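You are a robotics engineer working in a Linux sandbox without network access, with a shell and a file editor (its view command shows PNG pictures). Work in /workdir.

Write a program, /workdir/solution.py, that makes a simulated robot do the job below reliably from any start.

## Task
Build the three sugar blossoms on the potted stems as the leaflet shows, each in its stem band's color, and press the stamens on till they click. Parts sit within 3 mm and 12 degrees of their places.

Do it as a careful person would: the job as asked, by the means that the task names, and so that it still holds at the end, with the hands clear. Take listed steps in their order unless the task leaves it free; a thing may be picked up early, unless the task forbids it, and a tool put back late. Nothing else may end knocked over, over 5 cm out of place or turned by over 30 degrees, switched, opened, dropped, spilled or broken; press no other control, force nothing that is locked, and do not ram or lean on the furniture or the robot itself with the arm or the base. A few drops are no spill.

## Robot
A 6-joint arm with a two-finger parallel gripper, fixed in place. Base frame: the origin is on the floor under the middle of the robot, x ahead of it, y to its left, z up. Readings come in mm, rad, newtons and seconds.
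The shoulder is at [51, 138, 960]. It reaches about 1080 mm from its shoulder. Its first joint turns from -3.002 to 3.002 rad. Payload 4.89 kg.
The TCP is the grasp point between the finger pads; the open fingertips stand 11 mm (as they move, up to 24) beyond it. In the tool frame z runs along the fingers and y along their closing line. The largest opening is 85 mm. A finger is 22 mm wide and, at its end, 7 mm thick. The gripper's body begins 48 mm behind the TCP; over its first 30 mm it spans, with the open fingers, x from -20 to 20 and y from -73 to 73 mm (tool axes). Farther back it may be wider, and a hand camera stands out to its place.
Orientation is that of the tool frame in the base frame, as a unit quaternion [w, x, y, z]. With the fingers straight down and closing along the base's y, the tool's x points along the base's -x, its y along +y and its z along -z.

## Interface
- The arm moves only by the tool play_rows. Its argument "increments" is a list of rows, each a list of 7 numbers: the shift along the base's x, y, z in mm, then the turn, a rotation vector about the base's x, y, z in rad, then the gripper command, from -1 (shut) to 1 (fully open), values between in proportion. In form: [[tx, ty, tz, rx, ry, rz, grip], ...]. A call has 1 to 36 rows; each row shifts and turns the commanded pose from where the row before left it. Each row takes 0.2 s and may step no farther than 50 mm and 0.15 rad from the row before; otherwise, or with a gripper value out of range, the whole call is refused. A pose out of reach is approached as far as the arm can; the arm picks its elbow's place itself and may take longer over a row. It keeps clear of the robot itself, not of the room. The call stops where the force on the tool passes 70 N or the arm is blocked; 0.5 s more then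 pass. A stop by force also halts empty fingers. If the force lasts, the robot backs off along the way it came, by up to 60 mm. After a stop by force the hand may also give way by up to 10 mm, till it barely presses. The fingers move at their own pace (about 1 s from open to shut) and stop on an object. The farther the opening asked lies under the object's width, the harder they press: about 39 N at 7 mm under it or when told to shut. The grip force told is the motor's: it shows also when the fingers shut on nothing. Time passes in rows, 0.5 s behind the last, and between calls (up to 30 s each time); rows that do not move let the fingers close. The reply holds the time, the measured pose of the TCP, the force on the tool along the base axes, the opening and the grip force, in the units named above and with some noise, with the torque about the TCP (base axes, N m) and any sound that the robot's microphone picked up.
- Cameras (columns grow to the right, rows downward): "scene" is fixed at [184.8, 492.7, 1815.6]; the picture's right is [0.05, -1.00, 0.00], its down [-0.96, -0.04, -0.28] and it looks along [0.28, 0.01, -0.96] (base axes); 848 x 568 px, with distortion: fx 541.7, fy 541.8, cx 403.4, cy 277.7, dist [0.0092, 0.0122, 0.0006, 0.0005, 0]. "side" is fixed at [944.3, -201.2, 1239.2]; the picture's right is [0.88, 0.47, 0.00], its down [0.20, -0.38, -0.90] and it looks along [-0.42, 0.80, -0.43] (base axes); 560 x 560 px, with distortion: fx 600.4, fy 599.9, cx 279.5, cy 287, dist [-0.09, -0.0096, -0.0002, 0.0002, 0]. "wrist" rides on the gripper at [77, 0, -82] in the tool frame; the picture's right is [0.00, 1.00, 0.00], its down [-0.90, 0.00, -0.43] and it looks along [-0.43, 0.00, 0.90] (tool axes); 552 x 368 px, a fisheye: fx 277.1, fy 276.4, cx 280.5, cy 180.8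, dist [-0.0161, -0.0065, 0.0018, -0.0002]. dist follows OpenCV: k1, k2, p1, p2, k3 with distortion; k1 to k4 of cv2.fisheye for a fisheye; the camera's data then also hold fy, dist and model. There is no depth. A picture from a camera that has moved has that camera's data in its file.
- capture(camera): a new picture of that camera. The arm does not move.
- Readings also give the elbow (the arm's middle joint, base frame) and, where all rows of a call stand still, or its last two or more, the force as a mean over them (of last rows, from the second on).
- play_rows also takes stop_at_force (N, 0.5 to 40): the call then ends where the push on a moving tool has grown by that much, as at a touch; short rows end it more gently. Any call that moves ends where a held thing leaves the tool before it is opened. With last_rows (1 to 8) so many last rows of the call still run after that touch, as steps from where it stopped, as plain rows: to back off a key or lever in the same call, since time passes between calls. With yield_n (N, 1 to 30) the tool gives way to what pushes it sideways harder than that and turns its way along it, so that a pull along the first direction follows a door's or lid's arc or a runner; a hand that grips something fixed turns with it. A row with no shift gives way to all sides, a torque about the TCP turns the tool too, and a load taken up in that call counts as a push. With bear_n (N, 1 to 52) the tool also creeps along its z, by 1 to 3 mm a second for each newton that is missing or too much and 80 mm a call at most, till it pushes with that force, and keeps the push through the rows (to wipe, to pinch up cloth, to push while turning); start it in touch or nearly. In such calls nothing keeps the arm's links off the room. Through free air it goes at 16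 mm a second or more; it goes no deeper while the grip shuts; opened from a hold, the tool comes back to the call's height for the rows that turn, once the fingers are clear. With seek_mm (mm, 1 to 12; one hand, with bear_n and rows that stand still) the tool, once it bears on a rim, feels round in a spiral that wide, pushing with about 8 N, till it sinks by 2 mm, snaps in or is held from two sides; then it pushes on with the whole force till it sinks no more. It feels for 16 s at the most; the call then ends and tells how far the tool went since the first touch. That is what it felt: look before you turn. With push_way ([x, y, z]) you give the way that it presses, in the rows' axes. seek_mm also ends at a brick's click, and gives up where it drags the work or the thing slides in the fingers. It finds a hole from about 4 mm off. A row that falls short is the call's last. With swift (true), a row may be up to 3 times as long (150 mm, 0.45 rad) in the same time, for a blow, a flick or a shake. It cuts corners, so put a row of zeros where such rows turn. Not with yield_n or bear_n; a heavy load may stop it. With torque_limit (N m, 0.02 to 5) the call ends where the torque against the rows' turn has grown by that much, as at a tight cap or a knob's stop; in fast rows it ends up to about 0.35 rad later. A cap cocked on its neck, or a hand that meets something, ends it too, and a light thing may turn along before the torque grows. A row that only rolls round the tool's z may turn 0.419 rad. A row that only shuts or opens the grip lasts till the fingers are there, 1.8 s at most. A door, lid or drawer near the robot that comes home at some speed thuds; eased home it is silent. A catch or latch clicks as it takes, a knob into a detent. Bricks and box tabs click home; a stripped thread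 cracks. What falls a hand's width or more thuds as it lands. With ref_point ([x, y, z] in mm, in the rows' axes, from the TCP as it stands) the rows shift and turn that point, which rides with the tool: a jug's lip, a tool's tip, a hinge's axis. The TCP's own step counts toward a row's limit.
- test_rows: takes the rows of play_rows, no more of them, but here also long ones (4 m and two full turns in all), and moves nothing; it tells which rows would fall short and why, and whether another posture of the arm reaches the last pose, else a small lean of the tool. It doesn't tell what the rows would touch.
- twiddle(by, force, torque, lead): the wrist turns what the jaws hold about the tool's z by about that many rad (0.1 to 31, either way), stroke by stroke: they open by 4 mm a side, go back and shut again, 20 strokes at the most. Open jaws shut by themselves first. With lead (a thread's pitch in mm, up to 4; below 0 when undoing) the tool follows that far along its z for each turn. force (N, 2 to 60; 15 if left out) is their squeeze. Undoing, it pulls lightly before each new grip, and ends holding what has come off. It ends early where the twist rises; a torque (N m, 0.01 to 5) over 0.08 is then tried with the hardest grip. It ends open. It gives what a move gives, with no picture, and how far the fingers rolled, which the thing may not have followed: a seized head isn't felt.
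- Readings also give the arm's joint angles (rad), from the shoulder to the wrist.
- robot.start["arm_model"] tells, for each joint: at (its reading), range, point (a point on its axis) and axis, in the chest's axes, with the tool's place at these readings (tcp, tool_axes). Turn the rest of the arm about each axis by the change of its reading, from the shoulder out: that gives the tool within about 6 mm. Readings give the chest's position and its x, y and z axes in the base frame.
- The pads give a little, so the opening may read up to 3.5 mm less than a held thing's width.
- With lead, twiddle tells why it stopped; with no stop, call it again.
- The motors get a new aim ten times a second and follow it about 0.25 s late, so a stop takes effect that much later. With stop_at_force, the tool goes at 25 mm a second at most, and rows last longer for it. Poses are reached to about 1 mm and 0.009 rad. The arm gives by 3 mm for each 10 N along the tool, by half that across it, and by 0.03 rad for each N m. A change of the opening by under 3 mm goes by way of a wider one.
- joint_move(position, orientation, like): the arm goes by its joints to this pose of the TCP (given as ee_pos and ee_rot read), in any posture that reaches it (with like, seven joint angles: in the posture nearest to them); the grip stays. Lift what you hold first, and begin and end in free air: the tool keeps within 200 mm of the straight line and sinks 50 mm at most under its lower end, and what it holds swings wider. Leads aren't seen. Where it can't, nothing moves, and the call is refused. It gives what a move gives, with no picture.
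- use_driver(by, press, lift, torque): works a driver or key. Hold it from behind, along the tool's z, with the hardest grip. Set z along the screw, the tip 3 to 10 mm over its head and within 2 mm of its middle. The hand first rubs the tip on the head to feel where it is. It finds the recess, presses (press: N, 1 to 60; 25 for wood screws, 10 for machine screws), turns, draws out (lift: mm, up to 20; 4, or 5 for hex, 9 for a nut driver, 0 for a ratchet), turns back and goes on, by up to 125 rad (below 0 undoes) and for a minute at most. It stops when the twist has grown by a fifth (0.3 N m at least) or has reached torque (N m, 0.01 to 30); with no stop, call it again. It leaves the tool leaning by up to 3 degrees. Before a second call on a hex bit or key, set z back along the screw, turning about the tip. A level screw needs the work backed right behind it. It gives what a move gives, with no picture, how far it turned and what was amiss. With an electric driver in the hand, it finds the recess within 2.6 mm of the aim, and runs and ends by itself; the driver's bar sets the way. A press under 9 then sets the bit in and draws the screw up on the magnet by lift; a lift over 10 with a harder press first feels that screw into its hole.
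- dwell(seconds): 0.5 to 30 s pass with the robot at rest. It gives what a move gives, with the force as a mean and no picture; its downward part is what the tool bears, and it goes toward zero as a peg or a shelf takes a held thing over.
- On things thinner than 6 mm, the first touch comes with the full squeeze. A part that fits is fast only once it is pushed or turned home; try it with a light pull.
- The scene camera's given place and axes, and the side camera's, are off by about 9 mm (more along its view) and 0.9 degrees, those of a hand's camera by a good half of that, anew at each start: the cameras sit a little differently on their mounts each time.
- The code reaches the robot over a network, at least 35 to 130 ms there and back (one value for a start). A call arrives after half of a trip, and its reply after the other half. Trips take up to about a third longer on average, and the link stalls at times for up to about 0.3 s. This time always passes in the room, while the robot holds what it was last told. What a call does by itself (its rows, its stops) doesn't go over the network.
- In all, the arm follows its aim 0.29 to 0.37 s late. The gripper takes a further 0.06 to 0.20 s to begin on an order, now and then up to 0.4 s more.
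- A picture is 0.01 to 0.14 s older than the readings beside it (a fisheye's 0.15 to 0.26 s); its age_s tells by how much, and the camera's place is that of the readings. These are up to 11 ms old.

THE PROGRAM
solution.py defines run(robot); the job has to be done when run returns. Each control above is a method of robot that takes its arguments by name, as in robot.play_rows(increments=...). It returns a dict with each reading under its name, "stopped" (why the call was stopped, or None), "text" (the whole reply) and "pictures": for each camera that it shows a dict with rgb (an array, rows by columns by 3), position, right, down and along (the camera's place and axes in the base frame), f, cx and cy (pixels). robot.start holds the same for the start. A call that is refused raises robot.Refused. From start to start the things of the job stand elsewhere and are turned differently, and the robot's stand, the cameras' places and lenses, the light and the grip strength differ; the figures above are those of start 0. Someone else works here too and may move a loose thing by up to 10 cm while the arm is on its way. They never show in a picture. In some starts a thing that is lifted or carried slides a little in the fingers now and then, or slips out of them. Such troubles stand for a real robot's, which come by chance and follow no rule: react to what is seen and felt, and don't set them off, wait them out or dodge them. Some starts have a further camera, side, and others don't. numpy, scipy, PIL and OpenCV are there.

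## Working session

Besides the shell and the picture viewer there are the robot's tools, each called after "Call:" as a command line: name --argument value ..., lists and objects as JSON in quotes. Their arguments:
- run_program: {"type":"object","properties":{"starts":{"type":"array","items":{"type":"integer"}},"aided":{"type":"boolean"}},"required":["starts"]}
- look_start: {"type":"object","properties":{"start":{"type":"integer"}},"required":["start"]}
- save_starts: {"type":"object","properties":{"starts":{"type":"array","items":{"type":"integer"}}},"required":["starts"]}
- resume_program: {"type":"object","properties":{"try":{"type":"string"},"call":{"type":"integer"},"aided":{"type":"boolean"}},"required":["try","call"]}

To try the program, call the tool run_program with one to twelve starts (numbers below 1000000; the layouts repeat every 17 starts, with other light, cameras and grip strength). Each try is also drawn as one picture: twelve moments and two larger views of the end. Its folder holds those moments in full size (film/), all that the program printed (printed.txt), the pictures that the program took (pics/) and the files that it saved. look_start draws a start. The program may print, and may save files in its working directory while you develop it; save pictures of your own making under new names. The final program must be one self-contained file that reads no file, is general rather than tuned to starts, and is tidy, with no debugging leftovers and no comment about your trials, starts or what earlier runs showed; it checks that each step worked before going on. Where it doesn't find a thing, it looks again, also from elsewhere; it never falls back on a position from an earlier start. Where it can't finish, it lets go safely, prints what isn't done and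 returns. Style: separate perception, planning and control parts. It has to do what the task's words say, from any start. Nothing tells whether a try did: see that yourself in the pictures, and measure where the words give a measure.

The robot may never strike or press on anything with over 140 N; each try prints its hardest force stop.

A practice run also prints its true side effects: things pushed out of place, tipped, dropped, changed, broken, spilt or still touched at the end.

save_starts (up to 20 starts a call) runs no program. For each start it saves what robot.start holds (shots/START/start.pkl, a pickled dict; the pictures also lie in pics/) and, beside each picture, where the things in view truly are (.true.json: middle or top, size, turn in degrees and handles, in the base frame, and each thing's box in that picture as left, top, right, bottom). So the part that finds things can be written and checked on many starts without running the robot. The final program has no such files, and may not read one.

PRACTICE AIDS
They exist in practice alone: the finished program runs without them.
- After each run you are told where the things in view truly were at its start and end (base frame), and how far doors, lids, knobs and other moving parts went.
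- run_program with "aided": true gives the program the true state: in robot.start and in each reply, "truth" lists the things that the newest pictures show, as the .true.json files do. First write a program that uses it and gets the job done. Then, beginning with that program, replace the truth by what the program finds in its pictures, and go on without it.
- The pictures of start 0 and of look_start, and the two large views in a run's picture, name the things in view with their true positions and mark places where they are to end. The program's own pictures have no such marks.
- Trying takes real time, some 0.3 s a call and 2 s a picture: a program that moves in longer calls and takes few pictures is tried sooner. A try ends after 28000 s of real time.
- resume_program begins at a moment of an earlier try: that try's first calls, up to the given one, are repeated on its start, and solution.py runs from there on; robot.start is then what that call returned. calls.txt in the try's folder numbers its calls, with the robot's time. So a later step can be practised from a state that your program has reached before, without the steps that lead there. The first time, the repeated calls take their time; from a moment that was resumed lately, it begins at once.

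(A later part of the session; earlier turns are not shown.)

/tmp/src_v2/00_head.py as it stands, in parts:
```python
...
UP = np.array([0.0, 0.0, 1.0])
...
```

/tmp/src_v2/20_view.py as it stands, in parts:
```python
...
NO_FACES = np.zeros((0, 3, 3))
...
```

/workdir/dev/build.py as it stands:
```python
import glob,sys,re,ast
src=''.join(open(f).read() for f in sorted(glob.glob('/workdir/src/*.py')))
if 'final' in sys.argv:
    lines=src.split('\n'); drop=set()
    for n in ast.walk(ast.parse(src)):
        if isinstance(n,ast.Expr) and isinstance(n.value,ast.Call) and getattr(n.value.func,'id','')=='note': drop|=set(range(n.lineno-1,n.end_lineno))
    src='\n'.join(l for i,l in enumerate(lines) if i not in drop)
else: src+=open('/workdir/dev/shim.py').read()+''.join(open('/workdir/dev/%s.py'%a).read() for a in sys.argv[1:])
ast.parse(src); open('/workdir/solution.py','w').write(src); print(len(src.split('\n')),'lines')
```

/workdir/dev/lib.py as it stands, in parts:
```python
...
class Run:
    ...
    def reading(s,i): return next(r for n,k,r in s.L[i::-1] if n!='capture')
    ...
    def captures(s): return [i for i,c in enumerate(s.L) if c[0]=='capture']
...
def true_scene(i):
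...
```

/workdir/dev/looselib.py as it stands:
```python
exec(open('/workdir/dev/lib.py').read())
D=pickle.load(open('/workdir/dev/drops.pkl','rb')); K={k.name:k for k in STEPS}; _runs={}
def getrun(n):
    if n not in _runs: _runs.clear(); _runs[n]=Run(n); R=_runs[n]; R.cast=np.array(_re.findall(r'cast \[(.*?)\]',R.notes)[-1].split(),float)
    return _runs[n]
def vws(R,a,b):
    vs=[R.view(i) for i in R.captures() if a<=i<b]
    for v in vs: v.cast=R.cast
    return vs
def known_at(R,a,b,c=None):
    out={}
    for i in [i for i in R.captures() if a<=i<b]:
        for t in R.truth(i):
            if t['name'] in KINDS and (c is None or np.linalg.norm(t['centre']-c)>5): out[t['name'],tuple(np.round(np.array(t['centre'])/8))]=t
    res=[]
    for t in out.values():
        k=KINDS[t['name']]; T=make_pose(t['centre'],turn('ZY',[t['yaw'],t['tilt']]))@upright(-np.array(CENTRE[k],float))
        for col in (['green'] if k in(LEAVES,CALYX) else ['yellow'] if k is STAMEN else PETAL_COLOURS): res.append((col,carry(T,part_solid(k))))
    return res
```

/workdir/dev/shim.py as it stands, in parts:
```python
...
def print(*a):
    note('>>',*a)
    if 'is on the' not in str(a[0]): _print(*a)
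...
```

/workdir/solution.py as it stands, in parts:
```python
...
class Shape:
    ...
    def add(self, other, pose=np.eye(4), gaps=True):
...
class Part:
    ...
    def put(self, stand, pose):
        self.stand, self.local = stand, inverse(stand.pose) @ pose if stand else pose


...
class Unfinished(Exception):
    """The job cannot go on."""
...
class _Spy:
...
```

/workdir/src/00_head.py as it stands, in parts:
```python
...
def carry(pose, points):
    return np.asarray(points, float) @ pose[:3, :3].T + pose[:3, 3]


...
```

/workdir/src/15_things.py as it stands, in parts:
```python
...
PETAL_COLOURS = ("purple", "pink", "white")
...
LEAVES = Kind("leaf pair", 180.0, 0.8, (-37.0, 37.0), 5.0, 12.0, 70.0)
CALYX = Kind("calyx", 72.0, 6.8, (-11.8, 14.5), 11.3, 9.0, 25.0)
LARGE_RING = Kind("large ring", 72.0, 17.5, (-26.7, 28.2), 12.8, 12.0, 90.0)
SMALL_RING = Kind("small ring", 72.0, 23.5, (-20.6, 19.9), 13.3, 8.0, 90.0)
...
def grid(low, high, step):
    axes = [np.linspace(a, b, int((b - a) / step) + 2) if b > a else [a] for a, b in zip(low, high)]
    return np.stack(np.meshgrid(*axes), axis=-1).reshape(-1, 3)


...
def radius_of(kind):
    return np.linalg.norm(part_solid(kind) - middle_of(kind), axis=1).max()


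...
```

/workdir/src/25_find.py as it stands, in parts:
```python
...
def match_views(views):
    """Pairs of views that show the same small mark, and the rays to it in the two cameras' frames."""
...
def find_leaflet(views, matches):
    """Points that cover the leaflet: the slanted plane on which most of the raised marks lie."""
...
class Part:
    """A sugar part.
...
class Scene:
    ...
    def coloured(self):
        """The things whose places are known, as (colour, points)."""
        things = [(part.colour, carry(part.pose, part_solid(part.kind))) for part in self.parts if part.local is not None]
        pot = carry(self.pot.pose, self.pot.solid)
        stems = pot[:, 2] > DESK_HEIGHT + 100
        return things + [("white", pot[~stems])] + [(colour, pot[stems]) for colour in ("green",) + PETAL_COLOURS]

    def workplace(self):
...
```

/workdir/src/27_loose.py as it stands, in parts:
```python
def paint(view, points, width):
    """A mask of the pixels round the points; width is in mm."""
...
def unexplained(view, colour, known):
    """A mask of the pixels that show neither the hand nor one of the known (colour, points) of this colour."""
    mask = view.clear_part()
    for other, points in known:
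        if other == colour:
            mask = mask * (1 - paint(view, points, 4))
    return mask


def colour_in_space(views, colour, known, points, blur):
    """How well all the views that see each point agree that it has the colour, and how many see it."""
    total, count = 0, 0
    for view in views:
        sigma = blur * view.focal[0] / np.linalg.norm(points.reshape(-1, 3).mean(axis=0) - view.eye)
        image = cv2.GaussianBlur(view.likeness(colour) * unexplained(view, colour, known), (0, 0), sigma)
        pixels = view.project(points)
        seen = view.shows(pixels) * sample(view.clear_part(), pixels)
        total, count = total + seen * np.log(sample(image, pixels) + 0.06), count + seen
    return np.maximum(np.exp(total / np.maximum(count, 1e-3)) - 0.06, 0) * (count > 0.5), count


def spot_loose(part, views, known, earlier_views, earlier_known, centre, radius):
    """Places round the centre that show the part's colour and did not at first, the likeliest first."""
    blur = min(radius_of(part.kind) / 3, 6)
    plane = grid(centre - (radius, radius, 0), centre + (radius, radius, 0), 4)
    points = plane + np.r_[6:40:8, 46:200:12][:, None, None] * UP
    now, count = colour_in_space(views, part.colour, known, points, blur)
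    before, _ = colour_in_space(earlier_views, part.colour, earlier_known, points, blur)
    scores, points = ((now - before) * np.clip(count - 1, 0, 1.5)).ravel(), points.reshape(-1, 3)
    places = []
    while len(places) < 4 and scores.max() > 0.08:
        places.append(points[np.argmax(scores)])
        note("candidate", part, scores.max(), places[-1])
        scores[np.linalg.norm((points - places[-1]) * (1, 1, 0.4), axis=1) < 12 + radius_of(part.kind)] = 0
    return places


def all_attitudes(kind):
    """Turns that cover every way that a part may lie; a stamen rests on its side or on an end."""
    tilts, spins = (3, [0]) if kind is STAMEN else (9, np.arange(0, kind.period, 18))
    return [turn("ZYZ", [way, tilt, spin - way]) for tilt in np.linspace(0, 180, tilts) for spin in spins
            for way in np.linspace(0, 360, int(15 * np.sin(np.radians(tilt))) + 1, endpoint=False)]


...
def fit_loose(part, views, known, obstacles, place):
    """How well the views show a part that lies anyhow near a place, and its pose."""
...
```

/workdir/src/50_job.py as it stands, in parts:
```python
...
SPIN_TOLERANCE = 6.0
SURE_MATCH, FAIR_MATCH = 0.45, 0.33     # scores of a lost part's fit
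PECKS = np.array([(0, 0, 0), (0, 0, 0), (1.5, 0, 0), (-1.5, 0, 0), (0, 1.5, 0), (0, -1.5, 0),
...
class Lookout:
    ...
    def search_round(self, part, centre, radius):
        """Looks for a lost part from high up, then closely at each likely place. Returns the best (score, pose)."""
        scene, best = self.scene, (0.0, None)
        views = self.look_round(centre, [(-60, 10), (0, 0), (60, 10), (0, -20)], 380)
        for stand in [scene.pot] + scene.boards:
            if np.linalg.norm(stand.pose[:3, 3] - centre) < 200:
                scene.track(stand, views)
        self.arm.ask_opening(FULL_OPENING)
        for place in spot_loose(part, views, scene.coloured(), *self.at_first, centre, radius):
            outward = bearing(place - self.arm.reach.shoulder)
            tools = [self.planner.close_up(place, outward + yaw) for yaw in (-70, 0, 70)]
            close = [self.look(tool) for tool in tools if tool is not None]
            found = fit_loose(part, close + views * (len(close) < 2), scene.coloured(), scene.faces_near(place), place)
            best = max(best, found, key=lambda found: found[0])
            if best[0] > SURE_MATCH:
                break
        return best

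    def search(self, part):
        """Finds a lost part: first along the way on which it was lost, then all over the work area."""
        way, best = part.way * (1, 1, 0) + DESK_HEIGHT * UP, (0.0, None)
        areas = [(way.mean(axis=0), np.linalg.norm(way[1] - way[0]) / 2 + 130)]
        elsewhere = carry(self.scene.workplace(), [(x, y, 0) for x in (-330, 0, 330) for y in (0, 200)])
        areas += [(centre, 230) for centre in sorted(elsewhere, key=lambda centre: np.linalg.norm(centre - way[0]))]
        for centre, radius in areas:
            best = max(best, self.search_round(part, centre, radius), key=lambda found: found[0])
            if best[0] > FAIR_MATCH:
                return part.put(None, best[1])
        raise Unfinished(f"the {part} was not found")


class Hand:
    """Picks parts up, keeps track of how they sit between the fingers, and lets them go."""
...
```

```bash
cd /workdir; python - <<'E'
p='src/27_loose.py'; s=open(p).read()
a=s.index('def spot_loose'); b=s.index('def all_attitudes')
s=s[:a]+'''def spot_loose(part, now, at_first, points):
    """Those of the points that show the part's colour and did not at first, the likeliest first.

    now and at_first each hold views and the things known in them.
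    """
    blur = min(radius_of(part.kind) / 3, 6)
    (colour, count), (before, _) = (colour_in_space(*sight, part.colour, points, blur) for sight in (now, at_first))
    scores, points = ((colour - before) * np.clip(count - 1, 0, 1.5)).ravel(), points.reshape(-1, 3)
    places = []
    while len(places) < 4 and scores.max() > 0.05:
        places.append(points[np.argmax(scores)])
        note("candidate", part, scores.max(), places[-1])
        scores[np.linalg.norm((points - places[-1]) * (1, 1, 0.4), axis=1) < 12 + radius_of(part.kind)] = 0
    return places


'''+s[b:]
s=s.replace('def colour_in_space(views, colour, known, points, blur):','def colour_in_space(views, known, colour, points, blur):')
s=s.replace('''        if other == colour:
            mask = mask * (1 - paint(view, points, 4))''','''        if other == colour:
            mask = mask * (1 - paint(view, points, 4 if len(points) < 1000 else 10))''')
open(p,'w').write(s)
p='src/25_find.py'; s=open(p).read()
s=s.replace('''        return things + [("white", pot[~stems])] + [(colour, pot[stems]) for colour in ("green",) + PETAL_COLOURS]
''','''        things += [(colour, np.r_[pot[stems], self.leaflet]) for colour in ("green", "yellow") + PETAL_COLOURS]
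        return things + [("white", pot[~stems])]

    def resting_places(self, centre, radius):
        """Rows of points where a part may have come to rest: low down round a centre, and on the pot."""
        low = grid(centre + (-radius, -radius, 6), centre + (radius, radius, 6), 4) + np.arange(0, 33, 8)[:, None, None] * UP
        high = carry(self.pot.pose, grid((-105, -45, 66), (105, 50, 200), 4.5))
        points = np.r_[low.reshape(-1, 3), high[np.linalg.norm(high[:, :2] - centre[:2], axis=1) < radius]]
        return points[:len(points) // 100 * 100].reshape(-1, 100, 3)
''')
open(p,'w').write(s)
p='src/50_job.py'; s=open(p).read()
s=s.replace('spot_loose(part, views, scene.coloured(), *self.at_first, centre, radius)','spot_loose(part, (views, scene.coloured()), self.at_first, scene.resting_places(centre, radius))')
open(p,'w').write(s)
E
cat > /tmp/s1.py <<'E'
exec(open('/workdir/dev/looselib.py').read())
cand=[]
def note(*a): cand.append(a)
out=[]
for j,d in enumerate(D):
    if (j*2)//len(D)!=int(sys.argv[1]) or j in (28,51,62): continue
    R=getrun(d['run']); sc,_=true_scene(int(d['run'].split('start')[1])); sc.parts=[]
    part=Part(K[d['kind']],d['colour'],None,None); t=time.time()
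    first=R.captures()[8]
    if getattr(R,'first',None) is None:
        v=vws(R,0,first); R.leaflet=sc.leaflet=find_leaflet(v,match_views(v)); R.first=v,known_at(R,0,first)+sc.coloured()
    sc.leaflet=R.leaflet; pot=sc.coloured(); cand.clear()
    mid=np.r_[(d['a']+d['b'])/2,750]
    P=spot_loose(part,(vws(R,d['n0'],d['n1']),known_at(R,d['n0'],d['n1'],d['c'])+pot),R.first,sc.resting_places(mid,np.linalg.norm(d['a']-d['b'])/2+130))
    e=[np.linalg.norm((p-d['c'])*[1,1,.5]) for p in P]; k=next((i for i,x in enumerate(e) if x<0.6*radius_of(part.kind)+6),None)
    if k!=0 or cand[0][2]<0.3: print(j,d['colour'],d['kind'],d['tilt'],d['c'][2]-750,'rank',k,[(round(float(c[2]),2),(c[3]-d['c']).round().tolist()) for c in cand][:3])
    if k is None: continue
    vs=vws(R,d['n1'],d['n2']); kn=known_at(R,d['n1'],d['n2'],d['c'])+pot
    s,pose=fit_loose(part,vs,kn,NO_FACES,P[k]); c=cand[-1]; err=c[6]-d['c']
    if np.linalg.norm(err)>2.6 or abs(c[7]-d['tilt'])>7 or s<0.45: print('  fit',j,d['kind'],d['tilt'],'-> %.0f score %.2f'%(c[7],s),err.round(1))
    # wrong things: another kind of the same colour at the same place, and nothing
    other={LEAVES:CALYX,CALYX:LEAVES,LARGE_RING:SMALL_RING,SMALL_RING:LARGE_RING}.get(part.kind)
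    s2=fit_loose(Part(other,d['colour'],None,None),vs,kn,NO_FACES,P[k])[0] if other else 0
    s3=fit_loose(part,vs,known_at(R,d['n1'],d['n2'])+pot,NO_FACES,P[k]+[45,0,0])[0]
    out.append((d['kind'],s,s2,s3))
for k in K: print(k,*[np.sort([o[i] for o in out if o[0]==k]) for i in (1,2,3)])
E
(OMP_NUM_THREADS=1 python /tmp/s1.py 0 > /tmp/g0.txt 2>&1 &) ; OMP_NUM_THREADS=1 python /tmp/s1.py 1 > /tmp/g1.txt 2>&1; sleep 25; cat /tmp/g0.txt /tmp/g1.txt
```

```text
1 green leaf pair 0 168.0 rank 1 [(0.52, [-25.0, -26.0, -48.0]), (0.41, [25.0, -9.0, 1.0]), (0.32, [-21.0, 94.0, -162.0])]
10 yellow stamen 90 15.0 rank 0 [(0.27, [-2.0, 1.0, -1.0]), (0.22, [369.0, -198.0, 23.0]), (0.17, [249.0, 137.0, -1.0])]
  fit 15 calyx 60 -> 59 score 0.34 [ 0.6 -0.9 -1.7]
21 yellow stamen 4 183.0 rank None [(0.22, [224.0, -296.0, -177.0]), (0.16, [276.0, 28.0, -177.0]), (0.15, [320.0, -60.0, -145.0])]
leaf pair [0.64 0.81 0.81 0.82 0.84 0.87] [0.27 0.33 0.34 0.34 0.36 0.38] [0.04 0.09 0.12 0.23 0.58 0.6 ]
calyx [0.34 0.59 0.68 0.73 0.73 0.73] [0.11 0.25 0.26 0.26 0.27 0.28] [-0.1  -0.09  0.1   0.11  0.11  0.13]
large ring [0.69 0.69 0.77 0.89] [0.39 0.39 0.44 0.44] [0.03 0.08 0.11 0.13]
small ring [0.58 0.6  0.67 0.68 0.73 0.78 0.79 0.82 0.93] [0.2  0.22 0.25 0.25 0.25 0.26 0.27 0.28 0.31] [0.03 0.03 0.04 0.04 0.04 0.07 0.08 0.08 0.09]
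stamen [0.61 0.62 0.66 0.67 0.69 0.7  0.8  0.82] [0 0 0 0 0 0 0 0] [-0.07 -0.07 -0.06 -0.03 -0.01 -0.    0.03  0.25]
  fit 37 calyx 54 -> 53 score 0.23 [-1.3 -0.3 -2.1]
  fit 49 calyx 38 -> 39 score 0.55 [-2.4  1.6  0.8]
  fit 61 calyx 53 -> 52 score 0.43 [-0.3 -0.1 -0.1]
  fit 66 stamen 90 -> 0 score 0.56 [-4.   2.8  4.5]
leaf pair [0.65 0.68 0.7  0.71 0.74 0.76] [0.33 0.33 0.34 0.34 0.34 0.35] [0.06 0.07 0.09 0.12 0.27 0.34]
calyx [0.23 0.43 0.55 0.56 0.62 0.7 ] [0.08 0.21 0.24 0.28 0.28 0.29] [-0.13 -0.11 -0.08  0.09  0.11  0.11]
large ring [0.51 0.58] [0.31 0.39] [0.04 0.06]
small ring [0.51 0.51 0.52 0.53 0.53 0.6  0.61 0.62 0.67] [0.2  0.21 0.22 0.22 0.22 0.24 0.24 0.25 0.29] [0.01 0.02 0.04 0.05 0.05 0.05 0.06 0.06 0.07]
stamen [0.55 0.56 0.56 0.61 0.61 0.66 0.72 0.78 0.84] [0 0 0 0 0 0 0 0 0] [-0.06 -0.06 -0.04 -0.01  0.    0.    0.02  0.05  0.11]
```

```bash
cd /workdir; python - <<'E'
p='src/50_job.py'; s=open(p).read()
s=s.replace('SURE_MATCH, FAIR_MATCH = 0.45, 0.33','SURE_MATCH, FAIR_MATCH = 0.42, 0.2')
s=s.replace('''            if best[0] > FAIR_MATCH:
                return part.put(None, best[1])
        raise Unfinished(f"the {part} was not found")
''','''            if best[0] > SURE_MATCH:
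                break
        if best[0] < FAIR_MATCH:
            raise Unfinished(f"the {part} was not found")
        part.put(None, best[1])
''')
open(p,'w').write(s)
E
cat > dev/x_inject.py <<'E'
_INJ=dict(armed=False,rng=None,seen=set())
_lift=Hand.lift
def _lift2(self,h):
    _lift(self,h)
    if _INJ['rng'] is None: _INJ['rng']=np.random.default_rng(int(abs(self.arm.reading['ee_pos'][0])*10))
    if id(self.part) not in _INJ['seen']:
        _INJ['seen'].add(id(self.part)); _INJ['armed']=_INJ['rng'].random()<(0.35 if self.part.kind is LEAVES else 0.6); _INJ['name']=str(self.part)
Hand.lift=_lift2
_ga=_Spy.__getattr__
def _ga2(s,n):
    f=_ga(s,n)
    def g(**k):
        if n=='play_rows' and _INJ['armed']:
            rows=np.array(k['increments']); rng=_INJ['rng']
            if np.linalg.norm(rows[:,:2].sum(0))>60 or rng.random()<0.35:
                _INJ['armed']=False; i=int(rng.choice([0,0,1,2,rng.integers(len(rows))])); i=min(i,len(rows)-1)
                rows=np.r_[rows,[[0]*6+[rows[-1,6]]]*2][:36]
                rows[i:,6]=np.minimum(rows[i:,6]+10/42.5,1); k=dict(k,increments=rows.tolist()); note('INJECT',_INJ['name'],i,len(rows))
        return f(**k)
    return g
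_Spy.__getattr__=_ga2
_print0=_print
def print(*a):
    note('>>',*a)
    if 'is on the' not in str(a[0]) and 'not in the hand' not in str(a[0]): _print0(*a)
E
python dev/build.py x_inject; python -m pyflakes solution.py 2>/dev/null | head
```

```text
2029 lines
```

Call:
run_program --starts '[0,3,7,9]' --aided true

```text
start 0: the program ran to its end; ended at 3726 s after 2439 calls; force stops 1, the hardest at 88 N; side effects: blossom plate was pushed out of place; blossom white was pushed out of place; blossom pink was pushed out of place; blossom plate was dropped, not set down; blossom white was dropped, not set down; blossom pink was dropped, not set down; picture: runs/014_start0/film.png
truly, at the start (base frame, mm): potted stems middle [557.0, 562.0, 851.0], turned -114.0 degrees; leaf pair middle [684.0, 427.0, 778.0], turned -41.0 degrees; calyx middle [613.0, 379.0, 781.0], turned -41.0 degrees; large petal ring middle [321.0, 802.0, 782.0], turned -44.0 degrees; small petal ring middle [327.0, 678.0, 782.0], turned -44.0 degrees; leaf pair middle [753.0, 369.0, 778.0], turned -41.0 degrees; calyx middle [648.0, 350.0, 781.0], turned -41.0 degrees; large petal ring middle [386.0, 740.0, 782.0], turned -44.0 degrees; small petal ring middle [197.0, 802.0, 782.0], turned -44.0 degrees; leaf pair middle [821.0, 310.0, 778.0], turned -41.0 degrees; calyx middle [682.0, 321.0, 781.0], turned -41.0 degrees; large petal ring middle [256.0, 864.0, 782.0], turned -44.0 degrees; small petal ring middle [262.0, 740.0, 782.0], turned -44.0 degrees; stamen middle [715.0, 290.0, 784.0], turned 139.0 degrees; stamen middle [749.0, 261.0, 784.0], turned 139.0 degrees; stamen middle [783.0, 232.0, 784.0], turned 139.0 degrees
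truly, at the end (base frame, mm): potted stems middle [554.0, 562.0, 851.0], turned -112.0 degrees; leaf pair middle [521.0, 494.0, 898.0], turned -113.0 degrees; calyx middle [522.0, 493.0, 907.0], turned -112.0 degrees; large petal ring middle [580.0, 635.0, 909.0], turned -41.0 degrees; small petal ring middle [344.0, 690.0, 768.0], turned -46.0 degrees; leaf pair middle [578.0, 634.0, 888.0], turned 68.0 degrees; calyx middle [578.0, 635.0, 897.0], turned 31.0 degrees; large petal ring middle [569.0, 556.0, 939.0], turned -113.0 degrees; small petal ring middle [197.0, 802.0, 782.0], turned -44.0 degrees; leaf pair middle [568.0, 557.0, 918.0], turned 68.0 degrees; calyx middle [568.0, 556.0, 927.0], turned 103.0 degrees; large petal ring middle [522.0, 495.0, 919.0], turned -41.0 degrees; small petal ring middle [298.0, 757.0, 766.0], turned -174.0 degrees; stamen middle [715.0, 290.0, 784.0], turned 139.0 degrees; stamen middle [749.0, 261.0, 784.0], turned 139.0 degrees; stamen middle [783.0, 232.0, 784.0], turned 139.0 degrees
board of petals is not to be seen.
Trying again: the board of petals is not to be seen.
Left for now: the white small ring could not be put on.
Trying again: the board of petals is not to be seen.
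Trying again: the board of petals is not to be seen.
Trying again: the board of petals is not to be seen.
Trying again: the board of petals is not to be seen.
Trying again: the board of petals is not to be seen.
Trying again: the board of petals is not to be seen.
Trying again: the board of petals is not to be seen.
Trying again: the board of petals is not to be seen.
Trying again: the board of petals is not to be seen.
Trying again: the board of petals is not to be seen.
Trying again: the board of petals is not to be seen.
Trying again: the board of petals is not to be seen.
Trying again: the board of petals is not to be seen.
Trying again: the board of petals is not to be seen.
Trying again: the board of petals is not to be seen.
Trying again: the board of petals is not to be seen.
Trying again: the board of petals is not to be seen.
Trying again: the board of petals is not to be seen.
Trying again: the board of petals is not to be seen.
Trying again: the board of petals is not to be seen.
Trying again: the board of petals is not to be seen.
Trying again: the board of petals is not to be seen.
Trying again: the board of petals is not to be seen.
Trying again: the board of petals is not to be seen.
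Trying again: the board of petals is not to be seen.
Trying again: the board of petals is not to be seen.
Trying again: the board of petals is not to be seen.
Trying again: the board of petals is not to be seen.
Trying again: the board of petals is not to be seen.
Trying again: the board of petals is not to be seen.
Trying again: the board of petals is not to be seen.
Trying again: the board of petals is not to be seen.
Trying again: the board of petals is not to be seen.
Trying again: the board of petals is not to be seen.
Trying again: the board of petals is not to be seen.
Trying again: the board of petals is not to be seen.
Trying again: the board of petals is not to be seen.
Trying again: the board of petals is not to be seen.
Trying again: the board of petals is not to be seen.
Trying again: the board of petals is not to be seen.
Left for now: the pink small ring could not be put on.
Not done on the purple stem: small ring, stamen.
Not done on the pink stem: small ring, stamen.
Not done on the white stem: small ring, stamen.
real 3750 s, cpu 347 s, 999 pictures

start 3: the program ran to its end; ended at 9707 s after 4279 calls; force stops 0; side effects: none; picture: runs/014_start3/film.png
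truly, at the start (base frame, mm): potted stems middle [518.0, 578.0, 851.0], turned 18.0 degrees; leaf pair middle [626.0, 449.0, 778.0], turned -50.0 degrees; calyx middle [548.0, 413.0, 781.0], turned -50.0 degrees; large petal ring middle [271.0, 831.0, 782.0], turned -52.0 degrees; small petal ring middle [259.0, 707.0, 782.0], turned -52.0 degrees; leaf pair middle [684.0, 379.0, 778.0], turned -50.0 degrees; calyx middle [577.0, 378.0, 781.0], turned -50.0 degrees; large petal ring middle [326.0, 760.0, 782.0], turned -52.0 degrees; small petal ring middle [148.0, 849.0, 782.0], turned -52.0 degrees; leaf pair middle [741.0, 310.0, 778.0], turned -50.0 degrees; calyx middle [606.0, 344.0, 781.0], turned -50.0 degrees; large petal ring middle [216.0, 902.0, 782.0], turned -52.0 degrees; small petal ring middle [203.0, 778.0, 782.0], turned -52.0 degrees; stamen middle [633.0, 308.0, 784.0], turned 130.0 degrees; stamen middle [662.0, 274.0, 784.0], turned 130.0 degrees; stamen middle [691.0, 239.0, 784.0], turned 130.0 degrees
truly, at the end (base frame, mm): 
calyx.
Trying again: the fingers missed the green calyx.
Left for now: the green calyx could not be put on.
Trying again: the green calyx is not where it was.
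Trying again: the fingers missed the green calyx.
Trying again: the fingers missed the green calyx.
Trying again: the fingers missed the green calyx.
Trying again: the fingers missed the green calyx.
Trying again: the fingers met something beside the green calyx.
Trying again: the fingers met something beside the green calyx.
Trying again: the fingers missed the green calyx.
Trying again: the fingers missed the green calyx.
Trying again: the fingers missed the green calyx.
Trying again: the fingers missed the green calyx.
Trying again: the fingers missed the green calyx.
Trying again: the fingers missed the green calyx.
Trying again: the fingers missed the green calyx.
Trying again: the fingers missed the green calyx.
Trying again: the fingers missed the green calyx.
Trying again: the fingers missed the green calyx.
Trying again: the fingers missed the green calyx.
Trying again: the fingers missed the green calyx.
Trying again: the fingers missed the green calyx.
Trying again: the fingers missed the green calyx.
Trying again: the fingers missed the green calyx.
Trying again: the fingers missed the green calyx.
Trying again: the fingers missed the green calyx.
Trying again: the fingers missed the green calyx.
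Trying again: the fingers missed the green calyx.
Trying again: the fingers missed the green calyx.
Trying again: the fingers missed the green calyx.
Trying again: the fingers missed the green calyx.
Trying again: the fingers missed the green calyx.
Trying again: the fingers missed the green calyx.
Trying again: the fingers missed the green calyx.
Trying again: the fingers missed the green calyx.
Trying again: the fingers missed the green calyx.
Trying again: the fingers missed the green calyx.
Trying again: the fingers missed the green calyx.
Trying again: the fingers missed the green calyx.
Trying again: the fingers missed the green calyx.
Trying again: the fingers missed the green calyx.
Trying again: the fingers missed the green calyx.
Trying again: the fingers missed the green calyx.
Trying again: the fingers missed the green calyx.
Left for now: the green calyx could not be put on.
Not done on the purple stem: leaf pair, calyx, large ring, small ring, stamen.
The pink blossom is built.
Not done on the white stem: calyx, large ring, small ring, stamen.
real 8251 s, cpu 1487 s, 1044 pictures

start 7: the program ran to its end; ended at 4648 s after 2207 calls; force stops 1, the hardest at 72 N; side effects: none; picture: runs/014_start7/film.png
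truly, at the start (base frame, mm): potted stems middle [509.0, 693.0, 851.0], turned 47.0 degrees; leaf pair middle [569.0, 575.0, 778.0], turned -39.0 degrees; calyx middle [500.0, 524.0, 781.0], turned -39.0 degrees; large petal ring middle [317.0, 888.0, 782.0], turned -44.0 degrees; small petal ring middle [321.0, 764.0, 782.0], turned -44.0 degrees; leaf pair middle [639.0, 519.0, 778.0], turned -39.0 degrees; calyx middle [535.0, 496.0, 781.0], turned -39.0 degrees; large petal ring middle [381.0, 825.0, 782.0], turned -44.0 degrees; small petal ring middle [193.0, 889.0, 782.0], turned -44.0 degrees; leaf pair middle [710.0, 463.0, 778.0], turned -39.0 degrees; calyx middle [570.0, 468.0, 781.0], turned -39.0 degrees; large petal ring middle [252.0, 951.0, 782.0], turned -44.0 degrees; small petal ring middle [257.0, 826.0, 782.0], turned -44.0 degrees; stamen middle [605.0, 439.0, 784.0], turned 141.0 degrees; stamen middle [640.0, 411.0, 784.0], turned 141.0 degrees; stamen middle [675.0, 383.0, 784.0], turned 141.0 degrees
truly, at the end (base frame, mm): potted stems middle [519.0, 688.0, 851.0], turned 32.0 degrees; leaf pair middle [585.0, 725.0, 898.0], turned 163.0 degrees; calyx middle [587.0, 724.0, 907.0], turned -114.0 degrees; large petal ring middle [456.0, 645.0, 909.0], turned 103.0 degrees; small petal ring middle [457.0, 645.0, 915.0], turned -41.0 degrees; leaf pair middle [457.0, 645.0, 888.0], turned -37.0 degrees; calyx middle [458.0, 646.0, 897.0], turned -47.0 degrees; large petal ring middle [512.0, 703.0, 939.0], turned -41.0 degrees; small petal ring middle [511.0, 702.0, 945.0], turned -41.0 degrees; leaf pair middle [511.0, 702.0, 918.0], turned -8.0 degrees; calyx middle [512.0, 702.0, 927.0], turned -66.0 degrees; large petal ring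 middle [281.0, 932.0, 766.0], turned -40.0 degrees; small petal ring middle [257.0, 828.0, 782.0], turned -44.0 degrees; stamen middle [635.0, 445.0, 768.0], turned 59.0 degrees; stamen middle [457.0, 645.0, 923.0], turned 160.0 degrees; stamen middle [511.0, 702.0, 953.0], turned 122.0 degrees
Trying again: a move was cut short (it fell short).
Trying again: a move was cut short (it fell short).
Trying again: the fingers missed the green calyx.
Trying again: a move was cut short (it fell short).
Trying again: a move was cut short (it fell short).
Trying again: a move was cut short (it fell short).
Trying again: a move was cut short (stopped in row 25: the force on the tool passed its limit at 72 N (the readings are from after the stop); the commanded pose is now the measured one).
Trying again: the fingers met something beside the green calyx.
Left for now: the fingers cannot get at the purple large ring.
Trying again: a move was cut short (it fell short).
Trying again: the white large ring is not where it was.
Trying again: a move was cut short (stopped in row 3: the held thing left the tool; the commanded pose is now the measured one).
Trying again: a move was cut short (stopped in row 1: the held thing left the tool; the commanded pose is now the measured one).
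Left for now: the fingers cannot get at the purple large ring.
Trying again: the board of greens was out of sight.
Trying again: the board of greens has moved.
Trying again: the board of greens was out of sight.
Trying again: the board of greens has moved.
Trying again: the yellow stamen is not where it was.
Not done on the purple stem: large ring, small ring, stamen.
The pink blossom is built.
The white blossom is built.
real 4236 s, cpu 372 s, 725 pictures

start 9: the program ran to its end; ended at 3146 s after 1672 calls; force stops 0; side effects: spray calyx on the floor; picture: runs/014_start9/film.png
truly, at the start (base frame, mm): potted stems middle [552.0, 602.0, 851.0], turned -149.0 degrees; leaf pair middle [666.0, 420.0, 778.0], turned -56.0 degrees; calyx middle [585.0, 393.0, 781.0], turned -56.0 degrees; large petal ring middle [342.0, 734.0, 782.0], turned -48.0 degrees; small petal ring middle [339.0, 610.0, 782.0], turned -48.0 degrees; leaf pair middle [716.0, 345.0, 778.0], turned -56.0 degrees; calyx middle [609.0, 355.0, 781.0], turned -56.0 degrees; large petal ring middle [402.0, 668.0, 782.0], turned -48.0 degrees; small petal ring middle [218.0, 743.0, 782.0], turned -48.0 degrees; leaf pair middle [765.0, 270.0, 778.0], turned -56.0 degrees; calyx middle [634.0, 318.0, 781.0], turned -56.0 degrees; large petal ring middle [281.0, 801.0, 782.0], turned -48.0 degrees; small petal ring middle [278.0, 677.0, 782.0], turned -48.0 degrees; stamen middle [658.0, 280.0, 784.0], turned 124.0 degrees; stamen middle [683.0, 242.0, 784.0], turned 124.0 degrees; stamen middle [708.0, 205.0, 784.0], turned 124.0 degrees
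truly, at the end (base frame, mm): potted stems middle [552.0, 602.0, 851.0], turned -150.0 degrees; leaf pair middle [484.0, 567.0, 898.0], turned 30.0 degrees; calyx middle [56.0, 430.0, 6.0], turned 106.0 degrees; large petal ring middle [615.0, 642.0, 909.0], turned 137.0 degrees; small petal ring middle [616.0, 642.0, 915.0], turned -7.0 degrees; leaf pair middle [615.0, 643.0, 888.0], turned 30.0 degrees; calyx middle [615.0, 644.0, 897.0], turned -7.0 degrees; large petal ring middle [558.0, 588.0, 939.0], turned 65.0 degrees; small petal ring middle [559.0, 587.0, 945.0], turned -80.0 degrees; leaf pair middle [560.0, 587.0, 918.0], turned -149.0 degrees; calyx middle [560.0, 589.0, 927.0], turned -7.0 degrees; large petal ring middle [281.0, 801.0, 782.0], turned -48.0 degrees; small petal ring middle [278.0, 677.0, 782.0], turned -48.0 degrees; stamen middle [658.0, 279.0, 784.0], turned 124.0 degrees; stamen middle [616.0, 643.0, 923.0], turned 133.0 degrees; stamen middle [560.0, 588.0, 953.0], turned -161.0 degrees
Trying again: the fingers missed the green leaf pair.
Trying again: the fingers missed the green leaf pair.
Trying again: the fingers missed the green leaf pair.
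Trying again: the fingers missed the green leaf pair.
Trying again: the fingers missed the green leaf pair.
Trying again: the fingers missed the green leaf pair.
Trying again: the fingers missed the green leaf pair.
Trying again: the fingers missed the green leaf pair.
Trying again: the fingers missed the green leaf pair.
Trying again: the fingers missed the green leaf pair.
Trying again: the fingers missed the green leaf pair.
Trying again: the fingers missed the green leaf pair.
Trying again: the fingers missed the green leaf pair.
Trying again: the fingers missed the green leaf pair.
Trying again: the fingers missed the green leaf pair.
Trying again: the fingers missed the green leaf pair.
Trying again: the fingers missed the green leaf pair.
Trying again: the fingers missed the green leaf pair.
Trying again: the fingers missed the green leaf pair.
Trying again: the fingers missed the green leaf pair.
Trying again: the fingers missed the green leaf pair.
Trying again: the fingers missed the green leaf pair.
Trying again: the fingers missed the green leaf pair.
Trying again: the fingers missed the green leaf pair.
Trying again: the fingers missed the green leaf pair.
Trying again: the green leaf pair is not where it was.
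Trying again: the fingers missed the green leaf pair.
Trying again: the fingers missed the green calyx.
Trying again: a move was cut short (it fell short).
Left for now: the fingers cannot get at the green calyx.
Left for now: the fingers cannot get at the green calyx.
Trying again: the white small ring met the spindle's tip.
Not done on the purple stem: calyx, large ring, small ring, stamen.
The pink blossom is built.
The white blossom is built.
real 2790 s, cpu 286 s, 462 pictures
```

```bash
cd /workdir; cat > dev/story.py <<'E'
import sys,re
# condensed account of the recoveries in a run
name=sys.argv[1]; a=int(sys.argv[2]) if len(sys.argv)>2 else 0; b=int(sys.argv[3]) if len(sys.argv)>3 else 10**9
on=False; last=None; rep=0
for l in open(f'/workdir/runs/{name}/notes.txt'):
    m=re.match(r'(\d+) t\d+ (\S+) ?(.*)',l)
    if not m or not a<=int(m[1])<=b: continue
    n,k,r=m.groups()
    if k=='INJECT' or (k=='>>' and 'is on the' not in r): on=True
    if not on: continue
    if k=='>>' and 'is on the' in r: on=False; r='OK'
    if k in('INJECT','>>','!!','pick','lay','gripped','loose'):
        if 'not in the hand' in r or 'snap' in r: continue
        if k=='loose': r=r.split('[(')[0]
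        r=re.sub(r'(\d)\.\d\d+(?!\d)',lambda m:m[0] if m[0].startswith('0.') else m[0][:m[0].index('.')+2],r); r=re.sub(r'\s+',' ',r).replace('Trying again: ','')
        print(n,k,r[:150])
E
python dev/story.py 014_start9 | head -50
```

```text
25 INJECT green leaf pair 2 8
26 !! play_rows ['heard: thud'] [666.2, 419.6, 1008.6] 78.7
50 loose green leaf pair cover 0.69 edge 0.56 [665.5 419.4 778. ] 0.48 
50 pick green leaf pair True yaw -54.8 pitch 0.17 rel 0.00 74.0 85.0
56 gripped 73.7 14.8 [ 0.12 -0.27 0.24] [ 0.3 -0.24 0.09]
78 >> OK
124 INJECT green leaf pair 10 19
125 !! play_rows ['heard: thud'] [598.5, 542.6, 1010.6] 79.1
132 pick green leaf pair True yaw 70.71 pitch 0.00 rel 0.00 74.0 85.0
143 gripped 65.3 0.10 [-0.22 0.01 0.01] [-0.41 -0.14 0.14]
145 >> the fingers missed the green leaf pair.
145 pick green leaf pair True yaw 15.1 pitch 24.0 rel 24.0 74.0 85.0
156 gripped 65.2 0.00 [-0.06 0.21 0.19] [-0.31 -0.42 0.45]
158 >> the fingers missed the green leaf pair.
158 pick green leaf pair True yaw -40.15 pitch -12.0 rel 12.0 74.0 85.0
169 gripped 65.1 0.10 [-0.12 -0.18 -0.33] [0.31 0.15 0.29]
171 >> the fingers missed the green leaf pair.
171 pick green leaf pair True yaw 9.1 pitch 24.0 rel 24.0 74.0 85.0
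182 gripped 65.1 0.10 [-0.04 -0.18 -0.01] [ 0.35 -0.07 0.46]
184 >> the fingers missed the green leaf pair.
184 pick green leaf pair True yaw 76.4 pitch -12.0 rel 12.0 74.0 85.0
196 gripped 65.2 0.10 [ 0.06 -0.03 -0.12] [-0.47 -0.59 -0.35]
198 >> the fingers missed the green leaf pair.
198 pick green leaf pair True yaw 21.5 pitch 24.0 rel 24.0 74.0 85.0
208 gripped 65.1 0.10 [-0.03 0.08 -0.09] [0.33 0.38 0.71]
210 >> the fingers missed the green leaf pair.
210 pick green leaf pair True yaw -89.6 pitch 12.0 rel 12.0 74.0 85.0
221 gripped 65.8 0.10 [-0.07 0.04 0.22] [ 0.43 -0.11 0.18]
223 >> the fingers missed the green leaf pair.
223 pick green leaf pair True yaw 35.3 pitch 12.0 rel 12.0 74.0 85.0
233 gripped 65.2 0.00 [0. 0. 0.11] [ 0.42 -0.56 0.73]
235 >> the fingers missed the green leaf pair.
235 pick green leaf pair True yaw -78.3 pitch 12.0 rel 12.0 74.0 85.0
247 gripped 65.1 0.00 [0.22 0.18 0.05] [-0.17 0. 0.54]
249 >> the fingers missed the green leaf pair.
249 pick green leaf pair True yaw -174.4 pitch 12.0 rel 12.0 74.0 85.0
260 gripped 65.5 0.10 [ 0.09 -0.07 -0.13] [-0.04 -0.52 -0.74]
262 >> the fingers missed the green leaf pair.
262 pick green leaf pair True yaw 74.0 pitch 6.0 rel 9.2 73.4 85.0
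273 gripped 64.3 0.00 [ 0.07 0.07 -0.04] [0.23 0.32 0.64]
275 >> the fingers missed the green leaf pair.
275 pick green leaf pair True yaw -68.6 pitch 18.0 rel 18.0 74.0 85.0
285 gripped 65.3 0.00 [-0.02 0.02 -0.3 ] [-0.37 -0.53 0.21]
287 >> the fingers missed the green leaf pair.
287 pick green leaf pair True yaw -180.34 pitch 12.0 rel 12.0 74.0 85.0
299 gripped 65.0 0.00 [-0.02 0.06 0.02] [0.21 0.26 0.18]
301 >> the fingers missed the green leaf pair.
301 pick green leaf pair True yaw 68.6 pitch 6.0 rel 9.2 73.4 85.0
312 gripped 63.8 0.00 [-0.13 0.04 -0.03] [ 0.39 -0.22 -0.24]
314 >> the fingers missed the green leaf pair.
```

```bash
cd /workdir; for s in 9 3; do grep -h " part " runs/014_start$s/notes.txt | awk '{print $1,$4,$5,$6,$7,$8,$9,$10,$11,$12}' | awk 'NR<14 || NR%12==0' | cut -c1-90 | head -18; echo; done;  python dev/story.py 014_start9 470 | cut -c1-170 | head -120
```

```text
20 green leaf pair edge 0.55 223.12 colour 0.81 1.00
34 green leaf pair edge 0.12 216.17 colour 0.24 1.00
78 green leaf pair edge 0.50 109.46 colour 0.73 0.95
82 green leaf pair edge 0.51 223.00 colour 0.86 1.00
111 green leaf pair edge 0.45 105.36 colour 0.82 0.95
115 green leaf pair edge 0.47 222.26 colour 0.81 1.00
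132 green leaf pair edge 0.15 239.65 colour 0.08 1.00
136 green leaf pair edge 0.15 240.44 colour 0.29 0.85
150 green leaf pair edge 0.13 233.77 colour 0.03 0.90
163 green leaf pair edge 0.15 245.95 colour 0.16 0.95
176 green leaf pair edge 0.14 241.22 colour 0.07 0.90
189 green leaf pair edge 0.12 235.18 colour 0.32 0.90
203 green leaf pair edge 0.13 238.53 colour -0.02 0.90
344 green leaf pair edge 0.15 246.95 colour 0.30 0.85
583 green calyx edge 0.40 174.37 colour 0.76 1.00 moved
1374 pink large ring edge 0.04 274.67 colour -0.01 1.00

20 green leaf pair edge 0.54 223.84 colour 0.82 1.00
35 green leaf pair edge 0.13 217.15 colour 0.14 1.00
39 green leaf pair edge 0.16 235.30 colour 0.08 0.90
51 green leaf pair edge 0.16 238.98 colour 0.15 0.95
62 green leaf pair edge 0.17 239.40 colour 0.05 0.95
74 green leaf pair edge 0.15 248.11 colour 0.04 0.95
85 green leaf pair edge 0.15 235.25 colour 0.04 0.90
97 green leaf pair edge 0.16 237.94 colour 0.15 0.90
109 green leaf pair edge 0.17 229.83 colour 0.09 0.90
123 green leaf pair edge 0.15 239.62 colour 0.17 0.95
137 green leaf pair edge 0.17 232.34 colour 0.14 0.95
150 green leaf pair edge 0.17 237.03 colour 0.09 0.90
164 green leaf pair edge 0.18 241.99 colour 0.04 0.95
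312 green leaf pair edge 0.14 222.61 colour 0.15 0.95
478 green leaf pair edge 0.13 236.02 colour 0.22 0.95
654 green leaf pair edge 0.13 228.33 colour 0.18 1.00
816 green leaf pair edge 0.15 235.99 colour 0.18 0.95
978 green leaf pair edge 0.17 231.37 colour 0.15 0.95

534 >> the fingers missed the green leaf pair.
551 loose green leaf pair cover 0.67 edge 0.53 [459.0 446.8 753. ] 1.3 
551 pick green leaf pair True yaw -212.3 pitch -0.52 rel 0.00 74.0 85.0
557 gripped 73.9 15.5 [0.11 0.05 0.5 ] [ 0.18 -1.1 -0.59]
579 >> OK
593 INJECT green calyx 2 10
594 !! play_rows ['heard: thud, thud'] [539.1, 552.7, 1009.9] 31.2
617 loose green calyx cover 0.68 edge 0.04 [543.6 566.7 851.7] 52.6 
626 loose green calyx cover 0.99 edge 0.06 [557.1 577.4 826.8] 140.29 
635 loose green calyx cover 0.32 edge 0.08 [565.4 636.9 790.92] 48.0 
644 loose green calyx cover 0.57 edge 0.05 [540.99 545.2 891.9] 40.78 
661 loose green calyx cover 0.69 edge 0.03 [550.58 563.2 855.3] 135.6 
667 loose green calyx cover 0.50 edge 0.05 [577.7 614.0 774.5] 35.0 
676 loose green calyx cover 0.66 edge 0.05 [565.1 631.6 801.6] 123.2 
682 loose green calyx cover -0.08 edge 0.07 [589.1 634.1 758.8] 140.50 
699 loose green calyx cover -0.40 edge 0.03 [598.6 372.8 763.1 ] 69.1 
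708 loose green calyx cover -0.47 edge 0.01 [676.7 412.0 762.3] 58.5 
717 loose green calyx cover -0.50 edge 0.01 [545.3 42.6 779.4] 69.4 
726 loose green calyx cover -0.48 edge 0.01 [702.1 354.7 799.6 ] 113.1 
743 loose green calyx cover 0.86 edge 0.06 [529.2 595.7 857.2] 93.5 
752 loose green calyx cover 0.86 edge 0.07 [529.7 594.3 767.7] 157.9 
759 loose green calyx cover 0.38 edge 0.05 [524.1 576.1 938.1] 69.0 
767 loose green calyx cover 0.53 edge 0.05 [519.7 588.8 915.7] 53.2 
778 loose green calyx cover -0.23 edge 0.08 [1037.8 365.1 759.2] 136.0 
787 loose green calyx cover -0.48 edge 0.01 [664.9 435.4 761.5] 117.6 
796 loose green calyx cover -0.48 edge 0.01 [709.4 357.7 767.8] 109.5 
799 loose green calyx cover -0.04 edge 0.08 [1069.6 475.9 775.7] 48.7 
810 loose green calyx cover -0.23 edge 0.04 [473.8 946.3 761.1] 41.5 
819 loose green calyx cover -0.13 edge 0.11 [341.2 613.2 769.8] 104.8 
828 loose green calyx cover -0.21 edge 0.14 [343.4 734.3 767.0] 82.1 
837 loose green calyx cover -0.54 edge 0.00 [146.1 968.2 764.3] 47.3 
848 loose green calyx cover -0.22 edge 0.03 [489.5 924.7 746.9] 108.6 
851 loose green calyx cover -0.22 edge 0.03 [481.1 933.4 741.7] 62.7 
854 loose green calyx cover -0.34 edge 0.04 [430.11 930.93 768.1] 83.6 
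857 loose green calyx cover -0.28 edge 0.07 [ 510.6 1013.6 744.1] 132.7 
857 pick green calyx False yaw -38.5 pitch -50.00 rel 90.91 26.7 35.7
866 gripped 17.8 0.20 [ 0. -0.06 -0.04] [-0.21 0.14 0.06]
868 >> the fingers missed the green calyx.
889 loose green calyx cover 0.94 edge 0.08 [524.1 601.4 823.2] 135.7 
898 loose green calyx cover 0.68 edge 0.03 [560.51 561.2 839.2] 140.66 
907 loose green calyx cover 1.0 edge 0.04 [558.1 574.4 819.0] 170.63 
909 >> a move was cut short (it fell short).
930 loose green calyx cover 0.96 edge 0.08 [525.3 602.5 820.54] 138.8 
939 loose green calyx cover 1.0 edge 0.04 [549.3 575.0 823.9 ] 41.6 
948 loose green calyx cover 0.75 edge 0.07 [531.8 595.5 862.5] 153.1 
957 loose green calyx cover 0.86 edge 0.04 [542.6 573.3 858.3] 141.3 
974 loose green calyx cover 0.70 edge 0.03 [558.3 561.1 861.0] 158.4 
980 loose green calyx cover 0.53 edge 0.05 [573.8 616.8 771.9] 35.8 
989 loose green calyx cover 0.62 edge 0.05 [558.7 631.9 802.1] 72.6 
995 loose green calyx cover -0.17 edge 0.02 [591.4 603.9 769.1] 124.6 
1012 loose green calyx cover 0.92 edge 0.06 [533.9 601.7 855.5] 155.1 
1021 loose green calyx cover 0.91 edge 0.06 [538.6 578.1 789.5] 19.8 
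1030 loose green calyx cover 0.46 edge 0.06 [524.4 576.7 923.3] 62.3 
1039 loose green calyx cover 0.53 edge 0.04 [515.5 584.4 914.3] 56.1 
1050 loose green calyx cover -0.22 edge 0.05 [469.2 946.5 760.61] 38.3 
1059 loose green calyx cover -0.10 edge 0.09 [336.6 610.09 772.3] 107.1 
1068 loose green calyx cover -0.18 edge 0.16 [339.7 735.5 766.6] 78.2 
1077 loose green calyx cover -0.54 edge 0.01 [168.4 956.9 761.4] 76.6 
1088 loose green calyx cover -0.22 edge 0.03 [485.2 932.3 744.9] 43.5 
1091 loose green calyx cover -0.22 edge 0.04 [492.9 938.4 740.56] 73.6 
1091 loose green calyx cover -0.21 edge 0.06 [ 510.65 1021.5 739.6] 45.8 
1094 loose green calyx cover -0.33 edge 0.05 [440.49 913.9 761.9] 61.1 
1111 loose green calyx cover -0.50 edge 0.02 [534.8 58.2 744.7] 68.8 
1120 loose green calyx cover -0.47 edge 0.01 [679.6 414.9 755.3] 84.2 
1129 loose green calyx cover -0.50 edge 0.02 [558.3 54.0 775.3] 92.5 
1138 loose green calyx cover -0.48 edge 0.01 [713.4 361.4 765.4] 110.08 
1149 loose green calyx cover -0.22 edge 0.07 [1051.1 374.0 742.1] 126.7 
1158 loose green calyx cover -0.47 edge 0.02 [676.7 420.17 762.3] 107.8 
1167 loose green calyx cover -0.48 edge 0.01 [714.5 359.3 767.0] 102.9 
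1167 loose green calyx cover 0.02 edge 0.08 [1103.7 508.1 738.2] 39.2 
1167 >> Left for now: the fingers cannot get at the green calyx.
1167 pick green calyx True yaw -20.33 pitch 0.00 rel 0.00 26.3 38.3
1179 gripped 25.7 14.5 [ 0. -0.06 0.04] [0.01 0.41 0.25]
1210 >> OK
1252 >> Left for now: the fingers cannot get at the green calyx.
1252 pick white large ring True yaw 60.34 pitch 0.00 rel 0.00 54.9 66.9
1261 gripped 54.4 14.7 [ 0.01 -0.16 0.11] [-0.05 -0.64 -0.35]
1264 INJECT white large ring 1 12
1265 !! play_rows ['heard: thud'] [599.8, 694.5, 1013.8] 59.5
1288 loose white large ring cover 0.82 edge 0.56 [450.29 737.7 756.9] 178.7 
1288 pick white large ring False yaw 19.0 pitch 30.00 rel 150.59 56.6 66.7
1296 gripped 55.4 10.80 [-0.13 -0.73 3.4] [ 0.01 -0.67 2.2]
1297 lay white large ring yaw -105.0 pitch -72.0 tilt 78.4 [482.9 434.0 775.6]
1320 loose white large ring cover 0.83 edge 0.49 [479.3 427.1 757.3] 1.8 
1320 pick white large ring True yaw 53.8 pitch 1.8 rel 0.00 54.9 66.9
1328 gripped 54.6 13.0 [-0.08 0.07 0.31] [-0.47 0.17 -0.12]
1351 >> OK
1366 INJECT pink large ring 0 11
1367 !! play_rows ['heard: thud'] [546.8, 638.5, 1014.8] 59.7
1390 loose pink large ring cover 0.93 edge 0.47 [426.2 663.3 767.2 ] 20.93 
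1390 pick pink large ring True yaw -52.8 pitch -7.5 rel 12.0 54.9 66.9
1399 gripped 55.0 13.3 [-0.07 -0.03 -0.1 ] [ 0.2 -0.19 -0.2 ]
1423 >> OK
1435 INJECT white small ring 2 12
1436 !! play_rows ['heard: thud'] [602.4, 692.9, 1015.7] 45.7
1459 loose white small ring cover 0.93 edge 0.56 [462.7 632.2 756.5] 1.8 
1459 pick white small ring True yaw -37.5 pitch 19.4 rel 18.0 40.50 52.5
1467 gripped 40.50 14.4 [ 0.05 -0.03 0.22] [-0.32 0.35 0.13]
1489 >> the white small ring met the spindle's tip.
1527 >> OK
1609 INJECT yellow stamen 0 8
1634 loose yellow stamen cover 0.97 edge 0.43 [706.6 203.4 785.0] 0.00 
1634 pick yellow stamen True yaw 1.8 pitch 0.00 rel 0.00 12.6 24.6
1641 gripped 12.6 17.6 [ 0.05 -0.11 0. ] [ 0.5 0.33 -0.58]
1668 >> OK
1672 >> Not done on the purple stem: calyx, large ring, small ring, stamen.
1672 >> The pink blossom is built.
1672 >> The white blossom is built.
```

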